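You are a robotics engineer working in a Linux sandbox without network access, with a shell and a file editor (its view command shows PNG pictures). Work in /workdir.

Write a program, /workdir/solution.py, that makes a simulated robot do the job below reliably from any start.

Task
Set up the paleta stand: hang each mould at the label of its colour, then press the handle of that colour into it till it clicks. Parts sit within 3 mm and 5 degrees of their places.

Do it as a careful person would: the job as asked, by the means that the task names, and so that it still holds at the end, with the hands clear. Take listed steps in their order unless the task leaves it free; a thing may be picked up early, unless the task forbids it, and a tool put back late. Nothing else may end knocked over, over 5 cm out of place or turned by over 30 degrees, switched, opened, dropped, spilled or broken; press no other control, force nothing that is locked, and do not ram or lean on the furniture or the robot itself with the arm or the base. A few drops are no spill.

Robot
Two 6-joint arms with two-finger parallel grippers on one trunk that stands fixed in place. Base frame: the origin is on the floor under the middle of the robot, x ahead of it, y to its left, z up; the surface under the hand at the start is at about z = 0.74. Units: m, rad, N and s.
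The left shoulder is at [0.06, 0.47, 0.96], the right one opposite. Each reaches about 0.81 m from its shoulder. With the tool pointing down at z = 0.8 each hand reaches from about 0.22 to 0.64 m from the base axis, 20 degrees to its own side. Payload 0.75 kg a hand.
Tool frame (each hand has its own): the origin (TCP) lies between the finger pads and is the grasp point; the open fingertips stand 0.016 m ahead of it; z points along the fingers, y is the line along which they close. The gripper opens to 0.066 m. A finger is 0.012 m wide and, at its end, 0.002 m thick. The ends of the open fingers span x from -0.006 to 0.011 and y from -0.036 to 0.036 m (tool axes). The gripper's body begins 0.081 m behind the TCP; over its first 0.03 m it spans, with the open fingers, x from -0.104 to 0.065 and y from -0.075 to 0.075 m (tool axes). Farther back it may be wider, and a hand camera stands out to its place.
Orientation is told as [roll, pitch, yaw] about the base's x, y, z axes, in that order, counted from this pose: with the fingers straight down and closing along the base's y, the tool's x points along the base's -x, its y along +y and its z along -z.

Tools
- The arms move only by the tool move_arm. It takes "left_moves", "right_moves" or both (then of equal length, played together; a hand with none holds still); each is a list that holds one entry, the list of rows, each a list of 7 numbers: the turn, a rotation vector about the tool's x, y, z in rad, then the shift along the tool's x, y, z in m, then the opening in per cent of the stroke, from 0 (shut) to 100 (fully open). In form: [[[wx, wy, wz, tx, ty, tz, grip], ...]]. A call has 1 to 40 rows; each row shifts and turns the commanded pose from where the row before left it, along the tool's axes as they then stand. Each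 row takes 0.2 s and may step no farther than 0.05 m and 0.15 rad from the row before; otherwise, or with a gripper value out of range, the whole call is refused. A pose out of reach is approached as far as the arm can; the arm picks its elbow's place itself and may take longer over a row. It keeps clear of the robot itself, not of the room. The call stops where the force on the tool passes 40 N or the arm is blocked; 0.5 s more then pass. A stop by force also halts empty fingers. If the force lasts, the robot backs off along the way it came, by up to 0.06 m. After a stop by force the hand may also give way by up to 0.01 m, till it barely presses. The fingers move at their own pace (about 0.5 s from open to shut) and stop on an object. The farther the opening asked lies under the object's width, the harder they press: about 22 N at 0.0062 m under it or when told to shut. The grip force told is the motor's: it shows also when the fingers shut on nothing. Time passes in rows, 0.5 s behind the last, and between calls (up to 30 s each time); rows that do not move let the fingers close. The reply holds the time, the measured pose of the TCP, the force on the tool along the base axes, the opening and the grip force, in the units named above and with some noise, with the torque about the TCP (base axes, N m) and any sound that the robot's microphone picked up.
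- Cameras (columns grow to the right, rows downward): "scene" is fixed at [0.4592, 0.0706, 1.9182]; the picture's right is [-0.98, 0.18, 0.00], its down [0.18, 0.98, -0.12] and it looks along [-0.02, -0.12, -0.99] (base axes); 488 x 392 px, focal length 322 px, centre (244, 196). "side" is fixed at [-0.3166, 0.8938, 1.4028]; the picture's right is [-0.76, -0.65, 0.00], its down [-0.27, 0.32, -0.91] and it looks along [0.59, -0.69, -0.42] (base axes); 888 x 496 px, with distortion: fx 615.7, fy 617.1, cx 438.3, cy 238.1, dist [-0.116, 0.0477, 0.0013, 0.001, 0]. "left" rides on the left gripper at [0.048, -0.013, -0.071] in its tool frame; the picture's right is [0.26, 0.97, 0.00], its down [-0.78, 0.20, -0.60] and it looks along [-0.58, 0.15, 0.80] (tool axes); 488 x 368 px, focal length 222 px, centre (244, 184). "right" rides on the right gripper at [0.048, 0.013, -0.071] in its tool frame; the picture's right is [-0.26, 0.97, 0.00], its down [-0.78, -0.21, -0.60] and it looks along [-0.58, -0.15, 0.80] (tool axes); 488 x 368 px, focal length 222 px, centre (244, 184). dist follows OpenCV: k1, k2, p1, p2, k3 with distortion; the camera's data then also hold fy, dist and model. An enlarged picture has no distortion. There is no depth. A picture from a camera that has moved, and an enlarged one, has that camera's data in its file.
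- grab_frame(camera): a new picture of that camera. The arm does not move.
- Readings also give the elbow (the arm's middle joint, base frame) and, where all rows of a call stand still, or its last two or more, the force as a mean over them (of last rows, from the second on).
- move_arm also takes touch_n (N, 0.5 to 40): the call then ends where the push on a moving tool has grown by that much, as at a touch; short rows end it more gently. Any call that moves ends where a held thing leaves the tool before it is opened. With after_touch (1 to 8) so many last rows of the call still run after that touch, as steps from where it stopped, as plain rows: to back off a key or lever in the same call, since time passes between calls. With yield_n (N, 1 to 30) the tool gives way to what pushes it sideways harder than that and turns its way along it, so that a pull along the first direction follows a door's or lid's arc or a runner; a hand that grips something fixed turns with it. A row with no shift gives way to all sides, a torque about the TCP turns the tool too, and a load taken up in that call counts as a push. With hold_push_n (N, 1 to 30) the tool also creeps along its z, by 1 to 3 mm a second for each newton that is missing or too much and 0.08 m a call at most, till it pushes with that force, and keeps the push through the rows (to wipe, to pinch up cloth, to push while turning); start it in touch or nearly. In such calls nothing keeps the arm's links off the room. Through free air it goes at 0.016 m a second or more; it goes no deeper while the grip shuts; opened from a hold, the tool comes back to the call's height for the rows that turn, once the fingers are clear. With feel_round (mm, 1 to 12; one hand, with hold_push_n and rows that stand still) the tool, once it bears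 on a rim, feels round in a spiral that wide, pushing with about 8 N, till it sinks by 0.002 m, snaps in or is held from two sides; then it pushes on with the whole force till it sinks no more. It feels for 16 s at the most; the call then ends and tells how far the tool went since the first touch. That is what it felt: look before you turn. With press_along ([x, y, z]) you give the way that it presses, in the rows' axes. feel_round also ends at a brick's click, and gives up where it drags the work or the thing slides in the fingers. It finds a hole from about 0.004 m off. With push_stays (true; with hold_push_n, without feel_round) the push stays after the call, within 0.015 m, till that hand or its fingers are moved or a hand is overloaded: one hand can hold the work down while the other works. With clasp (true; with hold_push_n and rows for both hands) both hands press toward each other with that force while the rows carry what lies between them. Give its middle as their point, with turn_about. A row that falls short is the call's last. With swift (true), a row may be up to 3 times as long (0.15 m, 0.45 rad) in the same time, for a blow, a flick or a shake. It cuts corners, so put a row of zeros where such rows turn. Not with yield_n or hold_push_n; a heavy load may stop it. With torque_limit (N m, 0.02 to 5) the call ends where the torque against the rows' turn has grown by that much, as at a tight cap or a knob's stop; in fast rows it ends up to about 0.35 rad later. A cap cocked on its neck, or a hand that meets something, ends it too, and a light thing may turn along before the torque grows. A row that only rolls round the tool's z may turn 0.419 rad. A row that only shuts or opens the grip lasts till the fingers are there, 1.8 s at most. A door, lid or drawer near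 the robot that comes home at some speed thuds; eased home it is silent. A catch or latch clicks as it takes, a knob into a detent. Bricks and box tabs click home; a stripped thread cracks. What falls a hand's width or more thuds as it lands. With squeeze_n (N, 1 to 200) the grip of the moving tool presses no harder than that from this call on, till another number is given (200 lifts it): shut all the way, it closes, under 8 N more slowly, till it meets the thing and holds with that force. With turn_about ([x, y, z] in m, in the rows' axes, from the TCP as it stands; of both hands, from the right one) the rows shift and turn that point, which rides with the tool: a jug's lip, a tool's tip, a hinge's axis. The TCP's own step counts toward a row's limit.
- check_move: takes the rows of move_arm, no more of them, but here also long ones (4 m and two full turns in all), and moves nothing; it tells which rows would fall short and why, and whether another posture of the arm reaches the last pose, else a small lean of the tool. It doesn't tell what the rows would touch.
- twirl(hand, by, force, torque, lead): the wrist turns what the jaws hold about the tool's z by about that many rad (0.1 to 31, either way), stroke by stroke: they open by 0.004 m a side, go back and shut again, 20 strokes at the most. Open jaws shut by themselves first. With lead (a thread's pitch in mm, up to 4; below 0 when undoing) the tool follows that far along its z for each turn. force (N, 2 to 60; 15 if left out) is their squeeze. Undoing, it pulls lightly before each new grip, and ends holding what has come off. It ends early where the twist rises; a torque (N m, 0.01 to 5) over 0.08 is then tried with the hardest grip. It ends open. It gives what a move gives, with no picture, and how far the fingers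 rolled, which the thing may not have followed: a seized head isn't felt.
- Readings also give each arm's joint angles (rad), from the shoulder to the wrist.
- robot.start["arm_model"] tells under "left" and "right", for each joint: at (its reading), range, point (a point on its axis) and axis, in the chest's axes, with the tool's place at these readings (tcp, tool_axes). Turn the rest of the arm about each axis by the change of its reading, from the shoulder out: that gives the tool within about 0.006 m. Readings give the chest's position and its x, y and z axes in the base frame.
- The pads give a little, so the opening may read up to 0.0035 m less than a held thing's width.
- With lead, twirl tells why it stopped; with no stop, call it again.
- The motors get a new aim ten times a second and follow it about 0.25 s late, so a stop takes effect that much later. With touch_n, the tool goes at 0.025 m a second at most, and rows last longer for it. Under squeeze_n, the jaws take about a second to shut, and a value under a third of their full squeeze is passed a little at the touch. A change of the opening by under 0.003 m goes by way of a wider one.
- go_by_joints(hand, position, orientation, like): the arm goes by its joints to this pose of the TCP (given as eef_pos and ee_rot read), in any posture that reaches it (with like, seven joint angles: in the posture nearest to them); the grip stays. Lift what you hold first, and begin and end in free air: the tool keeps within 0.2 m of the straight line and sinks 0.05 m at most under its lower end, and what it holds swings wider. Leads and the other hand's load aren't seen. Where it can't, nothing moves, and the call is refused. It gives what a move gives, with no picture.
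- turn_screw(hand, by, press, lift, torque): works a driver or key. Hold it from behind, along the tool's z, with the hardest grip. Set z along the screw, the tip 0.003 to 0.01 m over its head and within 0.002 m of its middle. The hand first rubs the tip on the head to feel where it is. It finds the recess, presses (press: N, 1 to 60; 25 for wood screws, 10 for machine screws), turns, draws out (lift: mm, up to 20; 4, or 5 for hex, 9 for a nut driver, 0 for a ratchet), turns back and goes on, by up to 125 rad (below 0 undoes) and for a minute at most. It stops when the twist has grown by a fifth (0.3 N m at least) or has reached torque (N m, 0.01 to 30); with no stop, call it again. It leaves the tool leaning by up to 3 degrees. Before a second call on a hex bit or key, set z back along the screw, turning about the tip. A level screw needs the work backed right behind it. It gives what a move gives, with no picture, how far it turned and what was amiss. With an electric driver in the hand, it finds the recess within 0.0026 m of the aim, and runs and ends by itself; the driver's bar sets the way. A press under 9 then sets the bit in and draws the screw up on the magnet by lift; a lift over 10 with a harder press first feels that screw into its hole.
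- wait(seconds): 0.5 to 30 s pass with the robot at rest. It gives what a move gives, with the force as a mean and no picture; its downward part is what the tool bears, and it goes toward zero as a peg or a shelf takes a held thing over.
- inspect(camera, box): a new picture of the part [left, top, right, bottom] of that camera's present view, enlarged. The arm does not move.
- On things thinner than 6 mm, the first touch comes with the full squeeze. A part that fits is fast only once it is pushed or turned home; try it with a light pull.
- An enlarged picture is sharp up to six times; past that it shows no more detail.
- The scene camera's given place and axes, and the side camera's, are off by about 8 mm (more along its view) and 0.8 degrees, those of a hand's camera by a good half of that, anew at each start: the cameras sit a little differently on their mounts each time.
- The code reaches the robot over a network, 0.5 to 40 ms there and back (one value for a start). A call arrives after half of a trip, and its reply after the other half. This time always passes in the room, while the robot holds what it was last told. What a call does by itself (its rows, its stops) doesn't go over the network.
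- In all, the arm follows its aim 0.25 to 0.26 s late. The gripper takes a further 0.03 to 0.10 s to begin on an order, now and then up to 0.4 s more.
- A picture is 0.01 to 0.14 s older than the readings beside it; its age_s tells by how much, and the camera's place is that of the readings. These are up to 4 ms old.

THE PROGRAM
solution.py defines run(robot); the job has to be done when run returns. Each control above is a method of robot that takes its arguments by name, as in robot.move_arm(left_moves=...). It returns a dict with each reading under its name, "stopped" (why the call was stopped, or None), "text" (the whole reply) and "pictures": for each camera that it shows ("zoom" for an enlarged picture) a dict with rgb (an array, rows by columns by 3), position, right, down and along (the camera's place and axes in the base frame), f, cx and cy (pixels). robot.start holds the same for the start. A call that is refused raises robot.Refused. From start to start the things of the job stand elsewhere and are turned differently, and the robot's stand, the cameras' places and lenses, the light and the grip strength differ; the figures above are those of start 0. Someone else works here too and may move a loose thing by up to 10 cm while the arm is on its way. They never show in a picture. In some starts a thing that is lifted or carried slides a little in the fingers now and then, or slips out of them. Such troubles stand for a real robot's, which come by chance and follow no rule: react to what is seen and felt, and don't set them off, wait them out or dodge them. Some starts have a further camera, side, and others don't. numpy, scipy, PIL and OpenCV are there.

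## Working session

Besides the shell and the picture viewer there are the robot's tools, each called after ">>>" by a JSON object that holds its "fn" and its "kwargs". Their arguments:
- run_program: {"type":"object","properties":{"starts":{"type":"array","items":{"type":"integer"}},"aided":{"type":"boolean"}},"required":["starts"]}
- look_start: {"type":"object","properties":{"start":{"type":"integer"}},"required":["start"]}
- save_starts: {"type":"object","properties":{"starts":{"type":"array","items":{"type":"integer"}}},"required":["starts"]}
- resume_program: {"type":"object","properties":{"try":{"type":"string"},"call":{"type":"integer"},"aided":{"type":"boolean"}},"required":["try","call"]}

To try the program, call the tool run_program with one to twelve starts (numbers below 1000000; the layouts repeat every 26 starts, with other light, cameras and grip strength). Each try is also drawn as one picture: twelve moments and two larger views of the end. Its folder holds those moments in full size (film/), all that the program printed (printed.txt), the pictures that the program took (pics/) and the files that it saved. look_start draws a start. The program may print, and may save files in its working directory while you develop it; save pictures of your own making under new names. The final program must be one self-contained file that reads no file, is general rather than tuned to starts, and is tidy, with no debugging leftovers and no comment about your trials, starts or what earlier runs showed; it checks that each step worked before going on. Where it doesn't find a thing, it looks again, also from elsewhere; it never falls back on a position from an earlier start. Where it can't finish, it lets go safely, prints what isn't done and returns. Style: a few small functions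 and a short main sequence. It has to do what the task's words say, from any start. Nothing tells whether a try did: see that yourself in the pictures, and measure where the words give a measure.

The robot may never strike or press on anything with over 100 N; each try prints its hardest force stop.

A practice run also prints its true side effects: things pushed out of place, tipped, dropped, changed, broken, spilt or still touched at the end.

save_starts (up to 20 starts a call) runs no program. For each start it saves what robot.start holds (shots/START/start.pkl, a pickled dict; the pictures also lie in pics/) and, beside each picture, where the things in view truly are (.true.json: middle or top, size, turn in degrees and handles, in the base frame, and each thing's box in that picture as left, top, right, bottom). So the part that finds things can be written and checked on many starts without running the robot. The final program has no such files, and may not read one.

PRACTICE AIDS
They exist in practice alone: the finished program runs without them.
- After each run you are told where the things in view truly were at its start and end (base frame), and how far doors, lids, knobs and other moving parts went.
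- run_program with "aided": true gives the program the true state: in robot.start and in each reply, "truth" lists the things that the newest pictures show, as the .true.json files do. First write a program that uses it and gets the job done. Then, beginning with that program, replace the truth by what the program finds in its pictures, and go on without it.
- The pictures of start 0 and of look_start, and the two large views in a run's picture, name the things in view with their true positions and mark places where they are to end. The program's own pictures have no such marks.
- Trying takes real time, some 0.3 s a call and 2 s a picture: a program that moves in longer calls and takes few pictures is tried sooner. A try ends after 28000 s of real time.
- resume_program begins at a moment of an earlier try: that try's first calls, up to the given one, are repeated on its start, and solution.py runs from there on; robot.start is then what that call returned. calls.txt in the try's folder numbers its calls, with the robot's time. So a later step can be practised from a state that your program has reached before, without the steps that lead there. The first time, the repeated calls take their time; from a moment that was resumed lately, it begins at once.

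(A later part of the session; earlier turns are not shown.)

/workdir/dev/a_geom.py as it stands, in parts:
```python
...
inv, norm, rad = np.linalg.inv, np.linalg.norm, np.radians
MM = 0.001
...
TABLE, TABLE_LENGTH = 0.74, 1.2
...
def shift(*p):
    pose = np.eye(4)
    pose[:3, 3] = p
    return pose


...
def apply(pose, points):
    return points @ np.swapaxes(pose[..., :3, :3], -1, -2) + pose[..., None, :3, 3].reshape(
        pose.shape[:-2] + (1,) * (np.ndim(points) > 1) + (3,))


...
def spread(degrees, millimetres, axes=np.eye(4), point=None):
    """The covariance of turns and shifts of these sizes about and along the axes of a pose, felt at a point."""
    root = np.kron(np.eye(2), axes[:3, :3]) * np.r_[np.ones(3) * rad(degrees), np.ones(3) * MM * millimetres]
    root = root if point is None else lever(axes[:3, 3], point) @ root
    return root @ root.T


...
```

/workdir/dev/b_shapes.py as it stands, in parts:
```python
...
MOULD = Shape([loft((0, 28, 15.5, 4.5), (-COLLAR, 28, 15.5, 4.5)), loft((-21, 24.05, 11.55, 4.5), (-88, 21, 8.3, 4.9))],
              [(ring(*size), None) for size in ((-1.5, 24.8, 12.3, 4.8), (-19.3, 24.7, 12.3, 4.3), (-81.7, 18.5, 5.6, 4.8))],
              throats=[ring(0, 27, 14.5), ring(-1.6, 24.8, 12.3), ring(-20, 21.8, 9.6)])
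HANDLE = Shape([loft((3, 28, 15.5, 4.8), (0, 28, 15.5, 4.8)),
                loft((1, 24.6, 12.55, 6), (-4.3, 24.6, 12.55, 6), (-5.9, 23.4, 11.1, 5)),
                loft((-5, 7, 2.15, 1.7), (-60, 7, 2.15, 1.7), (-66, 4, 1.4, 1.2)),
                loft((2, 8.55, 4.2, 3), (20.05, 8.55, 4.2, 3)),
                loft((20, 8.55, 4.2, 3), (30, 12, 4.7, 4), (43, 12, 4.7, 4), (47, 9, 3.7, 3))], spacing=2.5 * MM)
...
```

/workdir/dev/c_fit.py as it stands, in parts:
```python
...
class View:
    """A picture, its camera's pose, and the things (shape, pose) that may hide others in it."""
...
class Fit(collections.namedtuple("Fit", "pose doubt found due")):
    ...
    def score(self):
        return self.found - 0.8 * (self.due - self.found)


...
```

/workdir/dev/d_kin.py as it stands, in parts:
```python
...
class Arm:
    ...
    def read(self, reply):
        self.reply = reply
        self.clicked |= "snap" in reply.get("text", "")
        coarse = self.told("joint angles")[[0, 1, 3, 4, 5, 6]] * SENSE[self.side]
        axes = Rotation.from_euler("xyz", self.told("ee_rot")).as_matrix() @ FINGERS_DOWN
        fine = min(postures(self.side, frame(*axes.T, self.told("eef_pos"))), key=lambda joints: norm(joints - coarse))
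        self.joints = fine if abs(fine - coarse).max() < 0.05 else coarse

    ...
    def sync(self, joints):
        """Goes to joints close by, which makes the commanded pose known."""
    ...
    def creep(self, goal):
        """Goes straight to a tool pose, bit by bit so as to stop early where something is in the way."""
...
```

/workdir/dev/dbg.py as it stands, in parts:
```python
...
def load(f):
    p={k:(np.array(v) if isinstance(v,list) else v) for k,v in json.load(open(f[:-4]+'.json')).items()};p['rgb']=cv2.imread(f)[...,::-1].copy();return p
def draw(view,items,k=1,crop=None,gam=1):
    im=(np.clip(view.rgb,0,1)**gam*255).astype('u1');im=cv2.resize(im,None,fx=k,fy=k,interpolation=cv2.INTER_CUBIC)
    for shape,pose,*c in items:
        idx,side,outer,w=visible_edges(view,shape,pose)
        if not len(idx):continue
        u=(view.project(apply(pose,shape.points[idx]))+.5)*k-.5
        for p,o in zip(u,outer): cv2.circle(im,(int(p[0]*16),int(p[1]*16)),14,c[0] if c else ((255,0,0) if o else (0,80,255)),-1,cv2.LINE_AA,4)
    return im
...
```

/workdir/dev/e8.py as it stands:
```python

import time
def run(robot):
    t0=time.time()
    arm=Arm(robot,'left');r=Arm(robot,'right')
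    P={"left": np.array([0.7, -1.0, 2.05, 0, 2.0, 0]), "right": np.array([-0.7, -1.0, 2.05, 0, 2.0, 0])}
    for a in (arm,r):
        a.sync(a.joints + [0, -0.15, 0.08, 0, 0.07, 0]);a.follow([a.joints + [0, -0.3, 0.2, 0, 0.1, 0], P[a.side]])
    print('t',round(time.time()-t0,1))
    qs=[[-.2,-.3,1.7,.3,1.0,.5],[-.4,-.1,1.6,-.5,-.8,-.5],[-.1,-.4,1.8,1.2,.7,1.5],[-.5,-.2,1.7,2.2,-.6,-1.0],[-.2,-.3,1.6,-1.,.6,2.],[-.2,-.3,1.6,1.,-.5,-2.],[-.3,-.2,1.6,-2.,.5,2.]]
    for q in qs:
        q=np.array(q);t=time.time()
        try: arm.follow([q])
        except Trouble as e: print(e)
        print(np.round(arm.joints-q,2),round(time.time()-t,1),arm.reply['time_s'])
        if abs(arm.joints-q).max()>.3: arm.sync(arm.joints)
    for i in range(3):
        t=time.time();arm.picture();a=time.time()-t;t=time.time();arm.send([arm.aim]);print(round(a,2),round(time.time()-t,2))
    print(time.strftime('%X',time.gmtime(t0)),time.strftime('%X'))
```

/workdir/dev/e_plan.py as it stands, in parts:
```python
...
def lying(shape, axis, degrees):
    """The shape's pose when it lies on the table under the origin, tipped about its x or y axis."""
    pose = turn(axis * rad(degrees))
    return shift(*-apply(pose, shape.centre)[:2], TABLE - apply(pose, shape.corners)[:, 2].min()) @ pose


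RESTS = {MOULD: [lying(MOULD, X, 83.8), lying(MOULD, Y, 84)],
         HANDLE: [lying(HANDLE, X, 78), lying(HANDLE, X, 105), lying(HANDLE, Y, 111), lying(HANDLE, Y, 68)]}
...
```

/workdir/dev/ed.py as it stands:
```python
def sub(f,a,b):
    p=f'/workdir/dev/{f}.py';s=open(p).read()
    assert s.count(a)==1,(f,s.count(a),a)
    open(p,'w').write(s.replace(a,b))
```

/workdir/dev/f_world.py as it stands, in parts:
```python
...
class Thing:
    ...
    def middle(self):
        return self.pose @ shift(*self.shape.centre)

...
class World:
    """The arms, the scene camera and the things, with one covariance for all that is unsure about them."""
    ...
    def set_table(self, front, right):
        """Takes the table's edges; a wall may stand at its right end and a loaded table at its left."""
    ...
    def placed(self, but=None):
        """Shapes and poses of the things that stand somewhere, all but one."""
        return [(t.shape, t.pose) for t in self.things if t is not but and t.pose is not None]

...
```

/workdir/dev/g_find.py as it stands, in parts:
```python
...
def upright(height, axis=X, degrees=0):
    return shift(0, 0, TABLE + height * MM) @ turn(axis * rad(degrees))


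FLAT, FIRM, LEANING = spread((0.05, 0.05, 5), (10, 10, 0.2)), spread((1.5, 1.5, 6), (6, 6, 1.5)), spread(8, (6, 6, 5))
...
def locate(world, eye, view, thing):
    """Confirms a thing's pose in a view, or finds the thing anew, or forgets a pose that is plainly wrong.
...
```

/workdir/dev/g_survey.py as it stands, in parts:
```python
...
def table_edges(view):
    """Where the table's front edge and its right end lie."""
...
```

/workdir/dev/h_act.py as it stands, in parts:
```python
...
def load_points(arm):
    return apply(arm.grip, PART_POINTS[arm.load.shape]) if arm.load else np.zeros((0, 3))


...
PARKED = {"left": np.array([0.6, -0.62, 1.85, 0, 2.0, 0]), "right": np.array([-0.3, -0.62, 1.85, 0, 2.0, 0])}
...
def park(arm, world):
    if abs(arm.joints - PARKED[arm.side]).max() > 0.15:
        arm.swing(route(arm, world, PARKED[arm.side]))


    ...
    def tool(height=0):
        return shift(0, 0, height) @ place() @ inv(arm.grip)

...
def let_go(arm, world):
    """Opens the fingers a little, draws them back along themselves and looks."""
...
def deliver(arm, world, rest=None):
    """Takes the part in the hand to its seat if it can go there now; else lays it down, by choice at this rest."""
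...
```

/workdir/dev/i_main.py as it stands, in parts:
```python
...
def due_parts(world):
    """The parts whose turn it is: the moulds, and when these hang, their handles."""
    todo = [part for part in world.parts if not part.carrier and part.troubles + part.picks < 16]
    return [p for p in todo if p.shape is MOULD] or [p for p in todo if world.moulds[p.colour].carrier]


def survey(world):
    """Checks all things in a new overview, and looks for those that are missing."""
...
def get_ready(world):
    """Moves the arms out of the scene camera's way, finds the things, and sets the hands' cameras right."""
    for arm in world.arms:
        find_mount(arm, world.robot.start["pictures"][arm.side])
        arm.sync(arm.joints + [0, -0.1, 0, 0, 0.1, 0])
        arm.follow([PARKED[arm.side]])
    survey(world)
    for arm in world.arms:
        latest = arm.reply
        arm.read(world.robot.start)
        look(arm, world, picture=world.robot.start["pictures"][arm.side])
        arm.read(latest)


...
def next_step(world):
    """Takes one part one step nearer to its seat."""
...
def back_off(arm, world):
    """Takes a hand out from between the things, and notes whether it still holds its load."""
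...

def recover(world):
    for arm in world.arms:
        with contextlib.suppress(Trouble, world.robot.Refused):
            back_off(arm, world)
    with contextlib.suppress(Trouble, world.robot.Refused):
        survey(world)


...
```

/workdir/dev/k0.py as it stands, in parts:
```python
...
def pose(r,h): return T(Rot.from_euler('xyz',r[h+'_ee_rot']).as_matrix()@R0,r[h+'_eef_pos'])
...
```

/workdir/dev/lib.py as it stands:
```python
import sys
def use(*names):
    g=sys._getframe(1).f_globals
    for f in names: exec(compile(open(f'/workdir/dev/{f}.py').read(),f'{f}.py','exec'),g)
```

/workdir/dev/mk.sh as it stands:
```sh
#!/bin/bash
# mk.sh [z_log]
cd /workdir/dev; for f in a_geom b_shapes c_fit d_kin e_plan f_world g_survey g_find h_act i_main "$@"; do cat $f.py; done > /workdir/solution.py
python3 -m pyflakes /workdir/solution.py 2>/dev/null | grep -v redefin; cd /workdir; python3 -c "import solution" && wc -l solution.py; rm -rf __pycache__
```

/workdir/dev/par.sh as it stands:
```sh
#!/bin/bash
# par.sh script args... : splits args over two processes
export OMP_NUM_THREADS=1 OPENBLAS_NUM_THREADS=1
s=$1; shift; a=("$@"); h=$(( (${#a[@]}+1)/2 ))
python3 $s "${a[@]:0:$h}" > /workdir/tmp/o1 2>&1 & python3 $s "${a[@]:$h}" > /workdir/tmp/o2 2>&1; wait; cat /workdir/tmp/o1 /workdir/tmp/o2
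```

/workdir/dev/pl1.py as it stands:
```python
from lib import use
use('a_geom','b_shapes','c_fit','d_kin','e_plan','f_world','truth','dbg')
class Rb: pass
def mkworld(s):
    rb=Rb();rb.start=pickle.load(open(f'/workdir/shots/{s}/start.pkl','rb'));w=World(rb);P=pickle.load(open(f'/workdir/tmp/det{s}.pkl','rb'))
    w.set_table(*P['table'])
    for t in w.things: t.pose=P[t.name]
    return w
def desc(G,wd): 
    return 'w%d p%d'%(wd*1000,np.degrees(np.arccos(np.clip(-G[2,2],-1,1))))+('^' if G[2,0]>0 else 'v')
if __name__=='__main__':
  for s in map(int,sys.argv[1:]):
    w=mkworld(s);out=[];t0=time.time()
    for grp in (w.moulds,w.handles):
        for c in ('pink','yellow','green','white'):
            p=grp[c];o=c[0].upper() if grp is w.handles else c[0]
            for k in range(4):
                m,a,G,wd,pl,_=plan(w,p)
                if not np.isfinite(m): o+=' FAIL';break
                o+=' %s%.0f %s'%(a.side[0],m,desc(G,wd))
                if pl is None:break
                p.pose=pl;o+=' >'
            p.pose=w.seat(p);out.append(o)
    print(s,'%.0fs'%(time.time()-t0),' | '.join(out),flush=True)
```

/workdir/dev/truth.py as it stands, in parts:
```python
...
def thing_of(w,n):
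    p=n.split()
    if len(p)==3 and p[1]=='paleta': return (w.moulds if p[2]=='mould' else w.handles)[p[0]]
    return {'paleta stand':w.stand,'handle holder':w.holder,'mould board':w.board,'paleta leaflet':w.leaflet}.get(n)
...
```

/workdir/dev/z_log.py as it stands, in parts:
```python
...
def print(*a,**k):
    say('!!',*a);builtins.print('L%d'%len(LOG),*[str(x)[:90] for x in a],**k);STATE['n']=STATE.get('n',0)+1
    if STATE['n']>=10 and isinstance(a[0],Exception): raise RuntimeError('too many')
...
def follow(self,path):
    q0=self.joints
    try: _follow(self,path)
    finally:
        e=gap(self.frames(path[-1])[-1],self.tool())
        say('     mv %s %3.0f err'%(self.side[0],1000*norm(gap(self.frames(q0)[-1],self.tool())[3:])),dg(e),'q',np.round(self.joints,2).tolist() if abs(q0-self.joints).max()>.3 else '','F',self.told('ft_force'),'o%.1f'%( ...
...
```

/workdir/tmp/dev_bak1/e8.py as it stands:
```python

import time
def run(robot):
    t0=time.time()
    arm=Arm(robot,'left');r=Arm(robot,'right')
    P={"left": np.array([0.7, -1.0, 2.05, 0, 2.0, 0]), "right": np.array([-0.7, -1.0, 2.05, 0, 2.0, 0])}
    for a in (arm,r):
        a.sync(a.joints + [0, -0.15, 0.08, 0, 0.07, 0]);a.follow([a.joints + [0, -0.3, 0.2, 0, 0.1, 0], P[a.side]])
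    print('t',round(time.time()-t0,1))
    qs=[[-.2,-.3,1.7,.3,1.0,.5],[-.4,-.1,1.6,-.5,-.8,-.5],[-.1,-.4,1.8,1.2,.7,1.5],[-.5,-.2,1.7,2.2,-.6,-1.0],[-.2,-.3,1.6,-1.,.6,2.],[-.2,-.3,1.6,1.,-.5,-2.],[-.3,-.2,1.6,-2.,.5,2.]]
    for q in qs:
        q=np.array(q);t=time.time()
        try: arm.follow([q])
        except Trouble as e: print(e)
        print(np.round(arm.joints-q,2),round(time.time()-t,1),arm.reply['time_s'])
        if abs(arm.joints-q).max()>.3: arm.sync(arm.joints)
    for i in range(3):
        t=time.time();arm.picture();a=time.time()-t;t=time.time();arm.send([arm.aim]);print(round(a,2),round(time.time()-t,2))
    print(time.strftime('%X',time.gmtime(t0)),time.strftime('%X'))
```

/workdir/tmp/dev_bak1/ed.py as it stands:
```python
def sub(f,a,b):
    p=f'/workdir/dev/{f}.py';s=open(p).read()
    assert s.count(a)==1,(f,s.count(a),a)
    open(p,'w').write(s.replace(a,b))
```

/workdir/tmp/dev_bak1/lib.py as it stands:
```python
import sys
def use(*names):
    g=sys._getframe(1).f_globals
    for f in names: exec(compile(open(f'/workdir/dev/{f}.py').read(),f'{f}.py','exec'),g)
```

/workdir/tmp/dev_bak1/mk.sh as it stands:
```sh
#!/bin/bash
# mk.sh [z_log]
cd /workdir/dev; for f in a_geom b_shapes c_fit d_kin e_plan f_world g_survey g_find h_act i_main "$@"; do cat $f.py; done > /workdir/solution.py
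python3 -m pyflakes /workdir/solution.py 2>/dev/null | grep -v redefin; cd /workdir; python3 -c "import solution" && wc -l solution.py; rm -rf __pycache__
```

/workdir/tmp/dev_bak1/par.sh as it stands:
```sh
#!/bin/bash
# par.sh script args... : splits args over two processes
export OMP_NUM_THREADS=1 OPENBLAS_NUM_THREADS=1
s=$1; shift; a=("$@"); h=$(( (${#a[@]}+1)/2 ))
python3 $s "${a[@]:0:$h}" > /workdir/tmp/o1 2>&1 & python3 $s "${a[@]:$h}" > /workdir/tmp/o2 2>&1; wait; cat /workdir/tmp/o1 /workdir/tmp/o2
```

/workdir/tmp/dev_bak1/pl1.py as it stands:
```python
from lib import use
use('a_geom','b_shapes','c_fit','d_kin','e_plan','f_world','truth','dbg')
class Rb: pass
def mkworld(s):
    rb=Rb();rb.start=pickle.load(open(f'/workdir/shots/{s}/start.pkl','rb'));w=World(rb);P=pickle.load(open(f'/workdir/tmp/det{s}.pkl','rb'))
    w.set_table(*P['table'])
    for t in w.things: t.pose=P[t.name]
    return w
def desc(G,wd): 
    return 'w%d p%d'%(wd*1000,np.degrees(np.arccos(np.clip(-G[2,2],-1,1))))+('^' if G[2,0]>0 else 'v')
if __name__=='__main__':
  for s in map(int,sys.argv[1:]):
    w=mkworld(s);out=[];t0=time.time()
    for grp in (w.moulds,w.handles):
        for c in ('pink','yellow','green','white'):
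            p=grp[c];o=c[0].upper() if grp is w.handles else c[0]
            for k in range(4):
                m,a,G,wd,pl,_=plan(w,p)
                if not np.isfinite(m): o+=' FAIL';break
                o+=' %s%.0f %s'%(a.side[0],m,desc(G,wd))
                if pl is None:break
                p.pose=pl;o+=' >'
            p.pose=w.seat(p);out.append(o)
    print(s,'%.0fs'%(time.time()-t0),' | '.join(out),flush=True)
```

```bash
cd /workdir/dev && cat > t_det.py <<'EOF'
from lib import use
use('a_geom','b_shapes','c_fit','d_kin','e_plan','f_world','g_survey','g_find','truth','dbg')
class Rb: pass
files={int(f[-12:-10])%26:f for f in glob.glob('/workdir/runs/01[456]*/scene.pkl')}
_accept=World.accept;F={}
def accept(self,eye,thing,found): F[thing]=found,k;_accept(self,eye,thing,found)
World.accept=accept
for s in map(int,sys.argv[1:]):
    d=pickle.load(open(files[s],'rb'));rb=Rb();rb.start=pickle.load(open(f'/workdir/shots/{s}/start.pkl','rb'));rb.start['pictures']['scene']=d['scene']
    w=World(rb);v=View(d['scene']);w.set_table(*table_edges(v));t0=time.time();out=[]
    tr={thing_of(w,t['name']):t for t in d['truth']};F.clear()
    for k in range(2):
      for t in w.things:
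        if t.pose is None: locate(w,w.eye,v,t)
    for t in w.things:
        n=''.join(x[0] for x in t.name.split()) if ' ' in t.name else t.name[:2]
        if t.pose is None: out.append(n+':NONE');continue
        f,k=F[t];o='%s%s:%.2f'%(n,'*'*k,f.found/(f.due+1e-9))
        if t in tr and t is not w.leaflet:
            e=(t.middle()[:3,3]-tr[t]['centre'])*1000
            if t is w.stand: e0=e*[1,1,0]
            e=e-e0;tl=np.degrees(np.arccos(t.pose[2,2]))
            if norm(e[:2])>12 or abs(e[2])>7 or abs(tl-tr[t]['tilt'])>9: o+='(%d %d %d t%d/%d)'%(*e,tl,tr[t]['tilt'])
        if f.found<.8*f.due or len(o)>7: out.append(o)
    print(s,'%.0fs'%(time.time()-t0),' '.join(out),flush=True)
    pickle.dump({'eye':w.eye.pose,'table':table_edges(View(d['scene'],w.eye.pose)),**{t.name:t.pose for t in w.things}},open(f'/workdir/tmp/det{s}.pkl','wb'))
    v.hiders=[];v.pose=w.eye.pose;im=draw(v,w.placed());cv2.imwrite(f'/workdir/tmp/det{s}.png',im[...,::-1])
EOF
./par.sh t_det.py $(seq 0 25)
```

```text
0 25s yh:NONE
1 22s st:0.79 gm:1.00(-2 4 -11 t84/90) gh:0.97(4 6 19 t1/5)
2 23s gm:1.00(1 5 -12 t84/90) ym:NONE
3 26s gm:0.98(1 0 -11 t84/90) pm:0.95(3 1 -11 t84/90) ym:0.97(0 0 -11 t84/90) wm:1.00(2 1 -11 t84/90)
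4 27s ho*:1.00 gh:NONE
5 29s ho:0.74 bo:0.78 yh:0.76 wh:1.00(2 1 1 t13/2)
6 35s st:0.78 ho:0.66 gm:NONE ym:NONE gh:1.00(-7 -7 -18 t7/0) ph:0.97(-2 0 2 t103/90) yh:NONE
7 29s wm:0.79
8 27s gm:0.98(2 1 -11 t85/90) pm:0.98(3 2 -11 t85/90) ym:1.00(1 1 -11 t83/90) yh:0.94(-1 -1 -2 t79/90)
9 48s ho:NONE ym:NONE gh:NONE ph:NONE wh:NONE
10 40s pm:NONE ym:NONE wm:NONE gh:0.95(-6 0 9 t0/12) wh:NONE
11 28s wh:0.96(2 -1 -2 t77/90)
12 23s st:0.79 yh:0.91(-2 1 2 t103/90)
13 32s ym:0.99(4 2 -11 t87/90) gh:NONE yh:NONE wh:NONE
14 25s ho:0.76 yh:NONE
15 29s st*:0.69 wh*:0.98
16 23s 
17 25s gh:0.95(-3 1 8 t101/105)
18 30s ph:NONE wh:1.00(7 1 -2 t78/90)
19 30s pm:0.96(0 0 -11 t87/90) ym:0.99(0 0 -11 t87/90) wm:0.95(0 0 -11 t86/90) gh:NONE wh:1.00(0 3 11 t89/90)
20 34s gh:0.93(-4 16 19 t2/6) yh:NONE wh:1.00(0 -2 -8 t84/82)
21 28s 
22 32s 
23 32s 
24 25s ho:0.75
25 26s gm:0.98(1 0 -11 t85/90) pm:0.98(3 2 -11 t85/90) ym:1.00(0 0 -11 t85/90) yh:NONE
```

```bash
cd /workdir/dev && grep -n "PARKED" ../tmp/dev_bak1/h_act.py | head -3; grep -n "PARK\|follow\|sync" e7.py e8.py | head; grep -n "def aim_view" -A8 ../tmp/dev_bak1/f_world.py
```

```text
75:PARKED = {"left": np.array([0.7, -1.0, 2.05, 0, 2.0, 0]), "right": np.array([-0.7, -1.0, 2.05, 0, 2.0, 0])}
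115:    if abs(arm.joints - PARKED[arm.side]).max() > 0.15:
116:        arm.swing(route(arm, world, PARKED[arm.side]))
e7.py:15:        a.sync(a.joints+[0,-.15,.08,0,.07,0]);look(a,w)
e7.py:17:    R.follow([R.joints+[0,-.3,.2,0,.1,0],PARKED['right']]);last=L
e7.py:21:        if arm is not last: travel(last,w,PARKED[last.side]);last=arm
e7.py:30:        arm.follow(arm.line(shift(0,0,-.002*(k+1))@top)[-1:]) if k<3 else arm.send([arm.aim+np.linalg.solve(jacobian(arm.side,arm.joints,arm.tool()[:3,3]),[0,0,0,0,0,-.003])])
e7.py:35:    travel(arm,w,PARKED[arm.side])
e8.py:8:        a.sync(a.joints + [0, -0.15, 0.08, 0, 0.07, 0]);a.follow([a.joints + [0, -0.3, 0.2, 0, 0.1, 0], P[a.side]])
e8.py:13:        try: arm.follow([q])
e8.py:16:        if abs(arm.joints-q).max()>.3: arm.sync(arm.joints)
115:    def aim_view(self, view, eye, but=None):
116-        """Puts the view at its camera's place, with all that may hide a thing from it."""
117-        view.pose, view.hiders = eye.camera(), self.placed(but)
118-        for arm in self.arms if eye is self.eye else [eye]:
119-            view.hiders += arm.fingers(arm.tool()) + (arm.body() if eye is self.eye else [])
120-            if arm.load not in (None, but):
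121-                view.hiders.append((arm.load.shape, arm.tool() @ arm.grip))
122-
123-    def compare(self, eye, view, thing, starts=60):
```

```bash
cd /workdir/dev && python3 - <<'EOF'
from ed import sub
sub('t_det.py',"t0=time.time();out=[]\n","t0=time.time();out=[]\n    for a,sg in zip(w.arms,(1,-1)): a.joints=np.array([0.7*sg,-1,2.05,0,2,0])\n")
EOF
./par.sh t_det.py $(seq 0 25)
```

```text
0 29s yh:NONE
1 28s st:0.79 gm:1.00(-2 4 -11 t84/90) gh:0.97(4 6 19 t1/5)
2 25s gm:1.00(1 5 -12 t84/90) ym:NONE
3 28s gm:0.98(1 0 -11 t84/90) pm:0.95(3 1 -11 t84/90) ym:0.97(0 0 -11 t84/90) wm:1.00(2 1 -11 t84/90)
4 27s ho*:1.00 gh:NONE
5 25s ho:0.74 bo:0.78 yh:0.76 wh:1.00(2 1 1 t13/2)
6 35s st:0.78 ho:0.66 gm:NONE ym:NONE gh:1.00(-7 -7 -18 t7/0) ph:0.97(-2 0 2 t103/90) yh:NONE
7 25s wm:0.79
8 27s gm:0.98(2 1 -11 t85/90) pm:0.98(3 2 -11 t85/90) ym:1.00(1 1 -11 t83/90) yh:0.94(-1 -1 -2 t79/90)
9 38s ho:NONE ym:NONE gh:NONE ph:NONE wh:NONE
10 34s pm:NONE ym:NONE wm:NONE gh:0.95(-6 0 9 t0/12) wh:NONE
11 28s wh:0.96(2 -1 -2 t77/90)
12 23s st:0.79 yh:0.91(-2 1 2 t103/90)
13 37s ym:0.99(4 2 -11 t87/90) gh:NONE yh:NONE wh:NONE
14 26s ho:0.76 yh:NONE
15 31s st*:0.69 wh*:0.98
16 23s 
17 28s gh:0.95(-3 1 8 t101/105)
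18 30s ph:NONE wh:1.00(7 1 -2 t78/90)
19 31s pm:0.96(0 0 -11 t87/90) ym:0.99(0 0 -11 t87/90) wm:0.95(0 0 -11 t86/90) gh:NONE wh:1.00(0 3 11 t89/90)
20 26s gh:0.93(-4 16 19 t2/6) yh:NONE wh:1.00(0 -2 -8 t84/82)
21 22s 
22 30s 
23 31s 
24 22s ho:0.75
25 26s gm:0.98(1 0 -11 t85/90) pm:0.98(3 2 -11 t85/90) ym:1.00(0 0 -11 t85/90) yh:NONETraceback (most recent call last):
  File "<stdin>", line 2, in <module>
  File "/workdir/dev/ed.py", line 2, in sub
    p=f'/workdir/dev/{f}.py';s=open(p).read()
                               ~~~~^^^
FileNotFoundError: [Errno 2] No such file or directory: '/workdir/dev/t_det.py.py'
```

```bash
cd /workdir/dev && python3 - <<'EOF'
from ed import sub
sub('t_det',"t0=time.time();out=[]\n","t0=time.time();out=[]\n    for a,sg in zip(w.arms,(1,-1)): a.joints=np.array([0.7*sg,-1,2.05,0,2,0])\n")
EOF
./par.sh t_det.py $(seq 0 25)
```

```text
0 23s 
1 23s st:0.79 gh:0.97(4 6 19 t1/5)
2 21s 
3 24s ho:0.77 gm:0.98(1 0 -11 t84/90) pm:0.95(3 1 -11 t84/90) ym:0.97(0 0 -11 t84/90) wm:1.00(2 1 -11 t84/90)
4 23s 
5 25s ho:0.75 wh:1.00(2 1 1 t12/2)
6 21s st:0.78 ho:0.79 ph:0.97(-1 0 2 t103/90)
7 27s wm:0.79
8 23s gm:0.99(2 2 -11 t85/90) pm:0.97(3 2 -11 t85/90) ym:0.99(0 0 -11 t85/90) yh:0.93(-1 -1 -2 t79/90)
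9 26s 
10 23s gh:0.99(-6 0 9 t1/12)
11 25s wh:0.97(2 -1 -2 t78/90)
12 25s st:0.79 yh:0.91(-2 1 2 t103/90)
13 26s 
14 22s ho:0.75 yh:0.82(7 4 19 t2/4)
15 22s st:0.69
16 23s 
17 22s gh:0.96(-3 1 9 t101/105)
18 23s 
19 25s pm:0.94(-2 0 -11 t87/90) wm:0.95(-1 0 -11 t87/90) wh:1.00(0 2 11 t89/90)
20 25s wh:0.99(0 -3 -8 t84/82)
21 23s 
22 24s 
23 31s 
24 21s ho:0.77
25 24s gm:0.98(1 1 -11 t85/90) pm:0.97(3 2 -11 t85/90) ym:1.00(1 0 -11 t85/90)
```

```bash
cd /workdir/dev && python3 - <<'EOF'
import cv2,numpy as np
ims=[cv2.imread(f'/workdir/tmp/det{s}.png') for s in (3,8,19,25)]
print([i.shape for i in ims])
ims=[cv2.resize(i,(800,640),interpolation=cv2.INTER_AREA) for i in ims]
cv2.imwrite('/workdir/tmp/a.png',np.vstack([np.hstack(ims[:2]),np.hstack(ims[2:])]))
EOF
python3 - <<'EOF'
import pickle,glob
files={int(f[-12:-10])%26:f for f in glob.glob('/workdir/runs/01[456]*/scene.pkl')}
for s in (3,19):
    for t in pickle.load(open(files[s],'rb'))['truth']:
        print(s,t['name'],t['centre'],t['tilt'],t['yaw'])
EOF
```

```text
[(1176, 1464, 3), (1176, 1464, 3), (1176, 1464, 3), (1176, 1464, 3)]
3 paleta stand [0.498, -0.004, 0.779] 0 -96.0
3 green paleta mould [0.443, 0.296, 0.765] 90 -87.0
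3 pink paleta mould [0.435, 0.439, 0.765] 90 -87.0
3 yellow paleta mould [0.447, 0.224, 0.765] 90 -87.0
3 white paleta mould [0.439, 0.367, 0.765] 90 -87.0
3 green paleta handle [0.302, -0.436, 0.758] 105 140.0
3 pink paleta handle [0.611, -0.359, 0.758] 105 -120.0
3 yellow paleta handle [0.37, -0.252, 0.816] 0 -79.0
3 white paleta handle [0.531, -0.249, 0.758] 105 -140.0
19 paleta stand [0.45, 0.013, 0.779] 0 -85.0
19 green paleta mould [0.387, 0.301, 0.765] 90 -82.0
19 pink paleta mould [0.367, 0.444, 0.765] 90 -82.0
19 yellow paleta mould [0.397, 0.23, 0.765] 90 -82.0
19 white paleta mould [0.377, 0.373, 0.765] 90 -82.0
19 green paleta handle [0.269, -0.323, 0.756] 90 -131.0
19 pink paleta handle [0.415, -0.396, 0.796] 3 -19.0
19 yellow paleta handle [0.297, -0.206, 0.796] 10 36.0
19 white paleta handle [0.496, -0.258, 0.756] 90 -57.0
```

View /workdir/tmp/a.png

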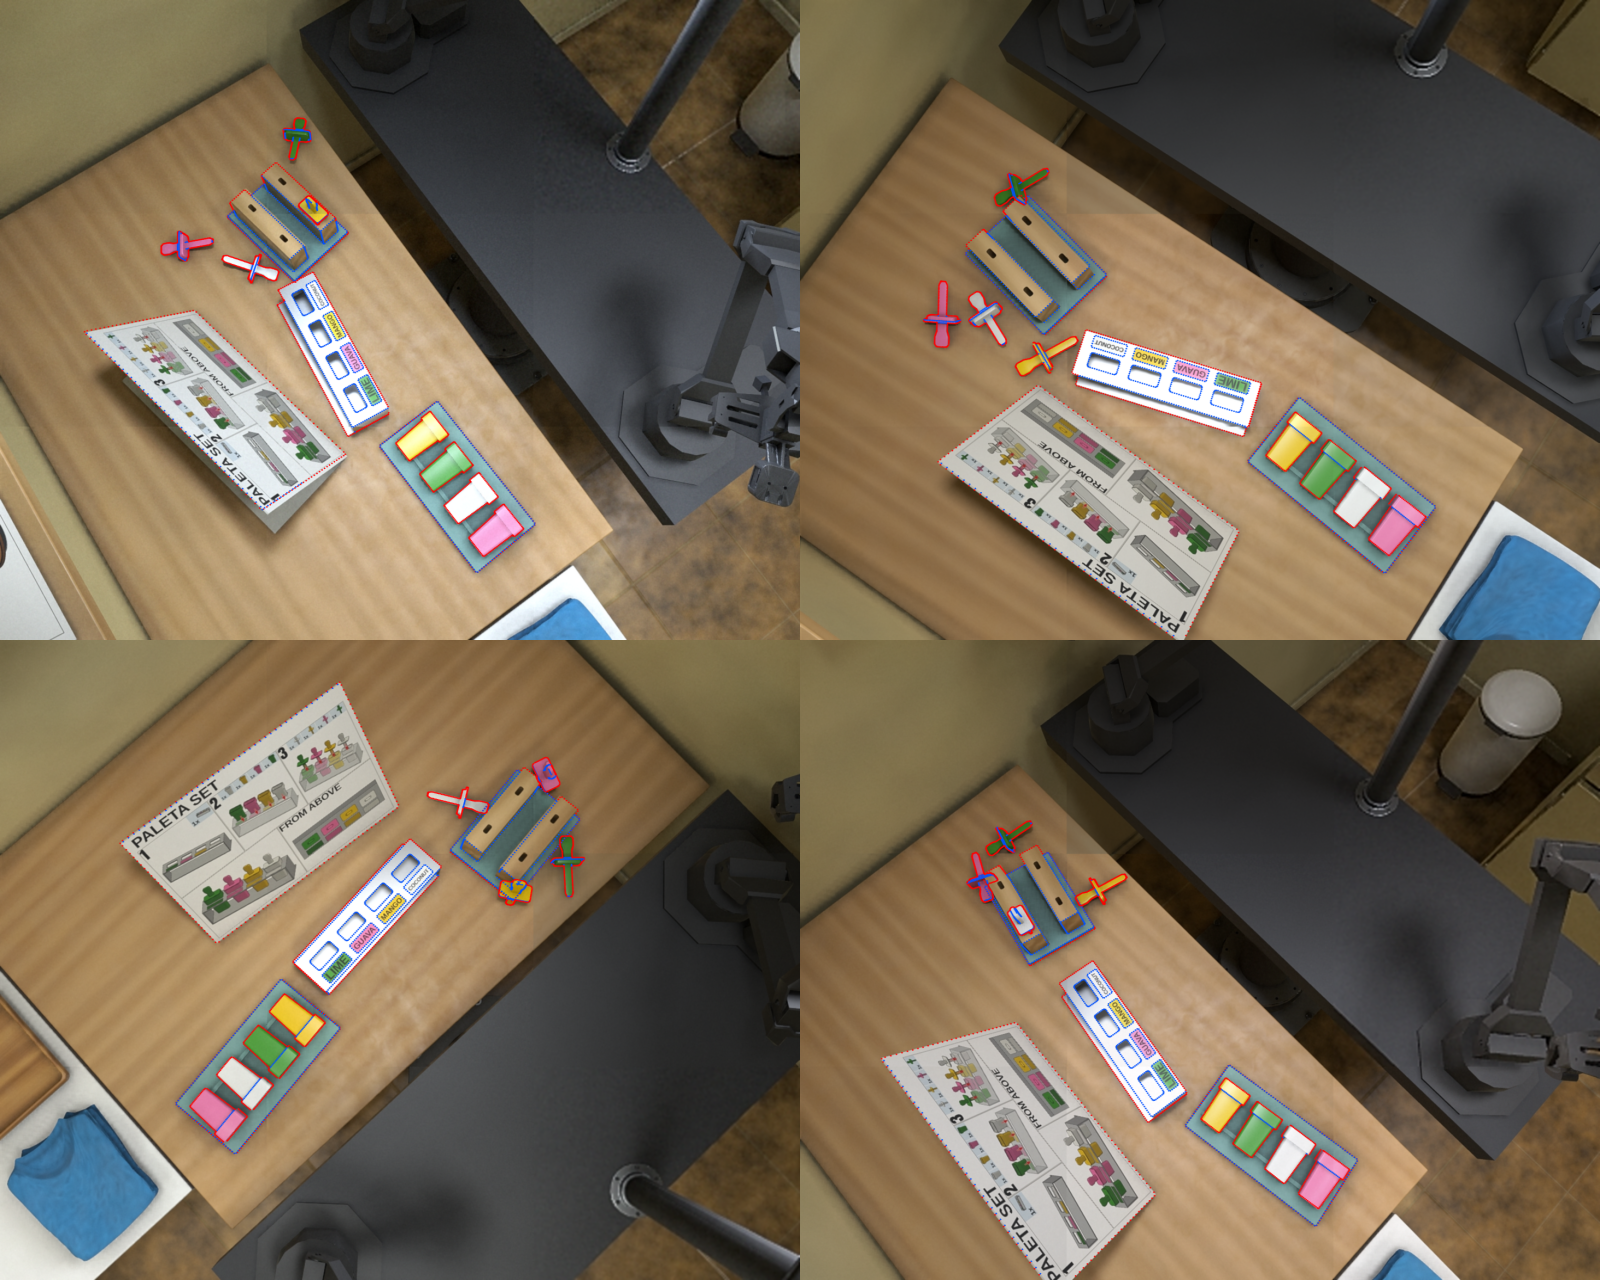

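```bash
cd /workdir/dev && python3 - <<'EOF'
from ed import sub
sub('g_find',"""    MOULD: [*((pose, FIRM) for pose in (*RESTS[MOULD], upright(88), upright(0, X, 180))),
            (shift(0, 0, 0.008) @ lying(MOULD, X, 90), spread((4, 4, 6), (6, 6, 4)))],
    HANDLE: [*((pose, FIRM) for pose in (*RESTS[HANDLE], upright(85.5))),""",
"""    MOULD: [*((pose, FIRM) for pose in (*RESTS[MOULD], upright(88), upright(0, X, 180), upright(25.5, X, 90))),
            (upright(19, X, 90), LEANING)],
    HANDLE: [*((pose, FIRM) for pose in (*RESTS[HANDLE], lying(HANDLE, X, 78), upright(85.5))),""")
sub('g_find',"""        astray = max(clear.min(), -clear[~stick].min(), TABLE - points[:, 2].min(), 2 * MM)
    return found.score() - astray / MM""","""        afloat = clear[stick].min() if stick.any() and found.pose[2, 2] > 0.8 else clear.min()
        astray = max(afloat, -2 * clear[~stick].min(), TABLE - points[:, 2].min(), 3 * MM)
    return found.score() - astray / MM""")
sub('e_plan',"HANDLE: [lying(HANDLE, X, 78), lying(HANDLE, X, 105),","HANDLE: [lying(HANDLE, X, 105),")
EOF
./par.sh t_det.py $(seq 0 25)
```

```text
0 23s 
1 22s st:0.79 gh:0.97(4 6 19 t1/5)
2 21s 
3 21s ho:0.77
4 22s 
5 25s ho:0.75 wh:1.00(2 1 1 t12/2)
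6 21s st:0.78 ho:0.79 ph:0.97(-1 0 2 t103/90)
7 23s wm:0.77 ph:0.95(-2 -1 -3 t92/105)
8 22s yh:0.93(-1 -2 -2 t79/90)
9 27s yh:0.98(0 -3 -7 t100/100)
10 29s gh:0.99(-6 0 9 t1/12)
11 28s wh:0.96(2 -1 -2 t78/90)
12 27s st:0.79 yh:0.91(-2 1 2 t102/90)
13 24s 
14 22s ho:0.75
15 20s st:0.69
16 20s 
17 21s 
18 23s 
19 22s wh:1.00(0 2 11 t89/90)
20 23s wh:0.99(0 -3 -8 t84/82)
21 21s 
22 24s 
23 28s 
24 26s ho:0.77
25 25s 
```

```bash
cd /workdir/dev && W=260 timeout 570 ./par.sh pl1.py $(seq 0 25) | sed -E 's/ w[0-9]+ p[0-9]+[v^]//g'
```

```text
0 13s p l-4 | y l-10 > r-3 | g l-5 | w l-7 > r-3 | P r-10 > l-3 | Y r-8 > r1 | G r-8 > r-0 | W r2
1 9s p l-5 | y l-9 > r-3 | g l-6 | w l-7 > r-4 | P r-9 > r-2 | Y r-2 | G r-0 | W r2
2 10s p l-3 | y l-6 | g l-6 | w l-7 > r-3 | P r2 | Y r-10 > r-2 | G r-7 > l1 | W r-9 > r-2
3 9s p l-4 | y l-8 | g l-5 | w l-7 > r-3 | P r-7 > l1 | Y r2 | G r-7 > l1 | W r-8 > r-2
4 16s p l-5 | y l-9 > r-3 | g l-5 | w l-7 > r-3 | P r-10 > r-3 | Y r-10 > r-2 | G r-2 > l1 | W r-9 > r-2
5 11s p l-8 > r-1 | y l-10 > r-3 | g l-7 | w l-8 > r-4 | P r-2 | Y r-3 | G r2 | W r2
6 13s p l-7 > r-0 | y l-9 > r-3 | g l-10 > r-3 | w l-3 | P r-8 > r-2 | Y r1 | G r2 | W r-8 > l1
7 17s p l-7 > l-1 | y l-11 > r-3 | g l-9 > l-3 | w l-10 > r-3 | P r-9 > r-3 | Y r-9 > r-3 | G r-7 > r1 | W r2
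8 10s p l-6 | y l-9 > r-3 | g l-3 | w l-23 > r-3 | P r-8 > r-2 | Y r-1 | G r-8 > r-2 | W r-8 > r-2
9 17s p l-4 | y l-6 | g l-5 | w l-7 > r-4 | P r-8 > l-2 | Y r-8 > l-2 | G r-8 > l-2 | W r2
10 12s p l-7 > r-1 | y l-10 > r-3 | g l-10 > r-4 | w l-7 > r-3 | P r-10 > r0 | Y r-1 | G r1 | W r-8 > r-2
11 13s p l-4 | y l-10 > r-4 | g l-5 | w l-11 > r-3 | P r-7 > r1 | Y r-8 > r-2 | G r-3 > r1 | W r-7 > r1
12 10s p l-4 | y l-10 > r-4 | g l-6 | w l-7 > r-3 | P r-9 > l1 | Y r-5 | G r-9 > l1 | W r2
13 10s p l-7 > r-1 | y l-6 | g l-9 > r-3 | w l-3 | P r-8 > r-2 | Y r-4 | G r-2 | W r-2 > l1
14 12s p l-7 > r-0 | y l-10 > r-3 | g l-9 > r-3 | w l-9 > r-4 | P r-9 > r-2 | Y r2 | G r2 | W r-8 > r-2
15 10s p l-3 | y l-9 > r-3 | g l-4 | w l-13 > r-3 | P r-8 > r-2 | Y r2 | G r2 | W r-8 > r1
16 9s p l-9 > r-0 | y l-12 > r-4 | g l-10 > r-3 | w l-9 > r-3 | P r-4 | Y r-8 > r-2 | G r0 | W r-4
17 11s p l-5 | y l-6 | g l-6 | w l-7 > r-3 | P r-8 > l-2 | Y r-2 | G r-7 > l1 | W r-7 > r1
18 22s p l-14 > r-4 | y r-10 | g r-15 > r-3 | w l-16 > r-7 | P r-3 | Y r2 | G r2 | W r-7 > r1
19 11s p l-7 > l-0 | y l-6 | g l-5 | w l-7 > r-4 | P r2 | Y r2 | G r-15 > l-2 | W r-3 > r1
20 7s p l-5 | y l-9 > r-3 | g l-5 | w l-7 > r-3 | P r-8 > r0 | Y r-3 | G r-2 > l1 | W FAIL
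21 9s p l-7 > r-0 | y r-7 | g l-7 | w l-7 > r-3 | P r2 | Y r-18 > r1 | G r-8 > r-2 | W r-2
22 24s p l-9 > l-3 | y l-13 > r-6 | g l-9 > l-3 | w l-16 > r-7 > r-3 | P r-8 | Y r2 | G r-5 | W r-8 > r-3
23 10s p l-4 | y l-5 | g l-7 | w l-4 | P r-8 > l-2 | Y r2 | G r-7 > l1 | W r-7 > r1
24 12s p l-4 | y l-5 | g l-6 | w l-5 | P r-6 > l0 | Y r2 | G r-8 > r-0 | W r-7 > r1
25 10s p l-5 | y l-6 | g l-4 | w l-14 > r-3 | P r-7 > l1 | Y r-7 > r1 | G r-8 > l-2 | W r2
```

```bash
cd /workdir/dev && python3 - <<'EOF'
s=open('i_main.py').read()
i=s.index('def recover(world):')
s=s[:i]+'''def patiently(world):
    return contextlib.suppress(Trouble, world.robot.Refused)


def recover(world):
    for arm in world.arms:
        with patiently(world):
            back_off(arm, world)
    with patiently(world):
        survey(world)


def finish(world):
    """Lays down what the hands still hold, takes them clear, and tells what is not done."""
    for arm in world.arms:
        with patiently(world):
            if arm.load:
                deliver(arm, world)
        if arm.load:
            with patiently(world):
                arm.creep(shift(0, 0, TABLE - apply(arm.tool(), load_points(arm))[:, 2].min()) @ arm.tool())
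            with patiently(world):
                let_go(arm, world)
        with patiently(world):
            park(arm, world)
    for part in world.parts:
        if not part.carrier:
            print(f"not done: the {part.name} is not in its place")


def run(robot):
    world = World(robot)
    get_ready(world)
    for _ in range(60):
        try:
            if not due_parts(world):
                survey(world)
                if not due_parts(world):
                    break
            next_step(world)
        except (Trouble, robot.Refused) as trouble:
            print(trouble)
            world.task.troubles += 1
            recover(world)
    finish(world)
'''
s=s.replace('''        arm.sync(arm.joints + [0, -0.1, 0, 0, 0.1, 0])
        arm.follow([PARKED[arm.side]])
    survey(world)
''','''        with patiently(world):
            arm.sync(arm.joints + [0, -0.1, 0, 0, 0.1, 0])
            arm.follow([PARKED[arm.side]])
    survey(world)
''')
open('i_main.py','w').write(s)
EOF
./mk.sh z_log
```

```text
1695 solution.py
```

>>> {"fn": "run_program", "kwargs": {"starts": [1,2,3,4], "aided": true}}

```text
start 1: the program ran to its end; ended at 416 s after 374 calls; force stops 0; side effects: none; picture: runs/022_start1/film.png
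truly, at the start (base frame, m): paleta stand middle [0.49, -0.039, 0.779], turned -78.0 degrees; green paleta mould middle [0.464, 0.244, 0.765], turned -92.0 degrees; pink paleta mould middle [0.47, 0.388, 0.765], turned -92.0 degrees; yellow paleta mould middle [0.461, 0.173, 0.765], turned -92.0 degrees; white paleta mould middle [0.467, 0.316, 0.765], turned -92.0 degrees; green paleta handle middle [0.375, -0.425, 0.796], turned 113.0 degrees; pink paleta handle middle [0.585, -0.328, 0.758], turned -34.0 degrees; yellow paleta handle middle [0.324, -0.287, 0.758], turned 9.0 degrees; white paleta handle middle [0.494, -0.306, 0.816], turned -88.0 degrees; mould board middle [0.465, 0.28, 0.748], turned -92.0 degrees; handle holder middle [0.456, -0.352, 0.78], turned -88.0 degrees; paleta leaflet middle [0.731, -0.007, 0.873], turned -89.0 degrees
truly, at the end (base frame, m): paleta stand middle [0.491, -0.039, 0.779], turned -78.0 degrees; green paleta mould middle [0.469, 0.064, 0.796], turned 103.0 degrees; pink paleta mould middle [0.484, -0.004, 0.796], turned 102.0 degrees; yellow paleta mould middle [0.498, -0.073, 0.796], turned 103.0 degrees; white paleta mould middle [0.514, -0.142, 0.796], turned 102.0 degrees; green paleta handle middle [0.469, 0.064, 0.831], turned 104.0 degrees; pink paleta handle middle [0.484, -0.004, 0.831], turned -78.0 degrees; yellow paleta handle middle [0.498, -0.073, 0.831], turned -77.0 degrees; white paleta handle middle [0.514, -0.142, 0.831], turned 103.0 degrees
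gml-3 pml-7 yml-7> ymr-3 wml-7> wmr-4 ghr-1 yhr-2 phr-9> phr-1 whr2 | looks 112 cpu 86 real 671

start 2: the program ran to its end; ended at 412 s after 363 calls; force stops 0; side effects: none; picture: runs/022_start2/film.png
truly, at the start (base frame, m): paleta stand middle [0.448, 0.0, 0.779], turned -90.0 degrees; green paleta mould middle [0.386, 0.3, 0.765], turned -107.0 degrees; pink paleta mould middle [0.429, 0.437, 0.765], turned -107.0 degrees; yellow paleta mould middle [0.364, 0.231, 0.765], turned -107.0 degrees; white paleta mould middle [0.408, 0.369, 0.765], turned -107.0 degrees; green paleta handle middle [0.281, -0.268, 0.754], turned -93.0 degrees; pink paleta handle middle [0.438, -0.345, 0.816], turned -90.0 degrees; yellow paleta handle middle [0.4, -0.206, 0.762], turned 161.0 degrees; white paleta handle middle [0.539, -0.187, 0.758], turned 44.0 degrees; mould board middle [0.397, 0.334, 0.748], turned -107.0 degrees; handle holder middle [0.398, -0.3, 0.78], turned -90.0 degrees; paleta leaflet middle [0.672, -0.035, 0.873], turned -82.0 degrees
truly, at the end (base frame, m): paleta stand middle [0.448, 0.0, 0.779], turned -90.0 degrees; green paleta mould middle [0.447, 0.105, 0.796], turned 90.0 degrees; pink paleta mould middle [0.448, 0.036, 0.796], turned 90.0 degrees; yellow paleta mould middle [0.449, -0.034, 0.796], turned 90.0 degrees; white paleta mould middle [0.448, -0.104, 0.796], turned 91.0 degrees; green paleta handle middle [0.447, 0.105, 0.831], turned -89.0 degrees; pink paleta handle middle [0.448, 0.036, 0.831], turned 90.0 degrees; yellow paleta handle middle [0.449, -0.034, 0.831], turned 90.0 degrees; white paleta handle middle [0.448, -0.104, 0.831], turned 91.0 degrees
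L97 there is less room at the white handle than it seemed
gml-5 pml-6 yml-6 wml-7> wmr-3 ghr-7> ghl1 phr2 yhr-5 whr-8> whr-2 whr-2 | looks 108 cpu 96 real 681

start 3: the program ran to its end; ended at 448 s after 391 calls; force stops 0; side effects: none; picture: runs/022_start3/film.png
truly, at the start (base frame, m): paleta stand middle [0.498, -0.004, 0.779], turned -96.0 degrees; green paleta mould middle [0.443, 0.296, 0.765], turned -87.0 degrees; pink paleta mould middle [0.435, 0.439, 0.765], turned -87.0 degrees; yellow paleta mould middle [0.447, 0.224, 0.765], turned -87.0 degrees; white paleta mould middle [0.439, 0.367, 0.765], turned -87.0 degrees; green paleta handle middle [0.302, -0.436, 0.758], turned 140.0 degrees; pink paleta handle middle [0.611, -0.359, 0.758], turned -120.0 degrees; yellow paleta handle middle [0.37, -0.252, 0.816], turned -79.0 degrees; white paleta handle middle [0.531, -0.249, 0.758], turned -140.0 degrees; handle holder middle [0.418, -0.289, 0.78], turned -79.0 degrees; mould board middle [0.441, 0.331, 0.748], turned -87.0 degrees; paleta leaflet middle [0.718, -0.012, 0.873], turned -78.0 degrees
truly, at the end (base frame, m): paleta stand middle [0.498, -0.004, 0.779], turned -96.0 degrees; green paleta mould middle [0.509, 0.1, 0.796], turned 84.0 degrees; pink paleta mould middle [0.502, 0.031, 0.796], turned 85.0 degrees; yellow paleta mould middle [0.495, -0.039, 0.796], turned 84.0 degrees; white paleta mould middle [0.489, -0.108, 0.796], turned 84.0 degrees; green paleta handle middle [0.509, 0.1, 0.831], turned -95.0 degrees; pink paleta handle middle [0.502, 0.031, 0.831], turned 85.0 degrees; yellow paleta handle middle [0.495, -0.039, 0.831], turned 84.0 degrees; white paleta handle middle [0.489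, -0.108, 0.831], turned 84.0 degrees
gml-4 pml-6 yml-5 wml-7> wmr-3 ghr-7> ghl1 phr-8> phl1 yhr2 whr-8> whr-1 | looks 119 cpu 81 real 695

start 4: the program ran to its end; ended at 535 s after 473 calls; force stops 0; side effects: none; picture: runs/022_start4/film.png
truly, at the start (base frame, m): paleta stand middle [0.559, 0.007, 0.779], turned -77.0 degrees; green paleta mould middle [0.501, 0.29, 0.765], turned -89.0 degrees; pink paleta mould middle [0.498, 0.434, 0.765], turned -89.0 degrees; yellow paleta mould middle [0.502, 0.218, 0.765], turned -89.0 degrees; white paleta mould middle [0.499, 0.362, 0.765], turned -89.0 degrees; green paleta handle middle [0.453, -0.32, 0.816], turned -90.0 degrees; pink paleta handle middle [0.631, -0.275, 0.758], turned -83.0 degrees; yellow paleta handle middle [0.475, -0.144, 0.758], turned -70.0 degrees; white paleta handle middle [0.628, -0.214, 0.758], turned 133.0 degrees; handle holder middle [0.493, -0.275, 0.78], turned -90.0 degrees; mould board middle [0.5, 0.326, 0.748], turned -89.0 degrees
truly, at the end (base frame, m): paleta stand middle [0.559, 0.007, 0.779], turned -77.0 degrees; green paleta mould middle [0.536, 0.11, 0.796], turned 103.0 degrees; pink paleta mould middle [0.552, 0.041, 0.796], turned 103.0 degrees; yellow paleta mould middle [0.568, -0.027, 0.796], turned 103.0 degrees; white paleta mould middle [0.583, -0.095, 0.796], turned 103.0 degrees; green paleta handle middle [0.536, 0.11, 0.831], turned -77.0 degrees; pink paleta handle middle [0.552, 0.041, 0.831], turned 104.0 degrees; yellow paleta handle middle [0.568, -0.027, 0.831], turned -77.0 degrees; white paleta handle middle [0.583, -0.095, 0.831], turned 103.0 degrees
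L135 the pink handle did not click
gml-4 pml-8 yml-7> ymr-3 wml-7> wmr-3 ghr-3> ghl1 yhr-9> yhr-3 whr-10> whr-1 phr-11> phr-2 | looks 141 cpu 107 real 824
```

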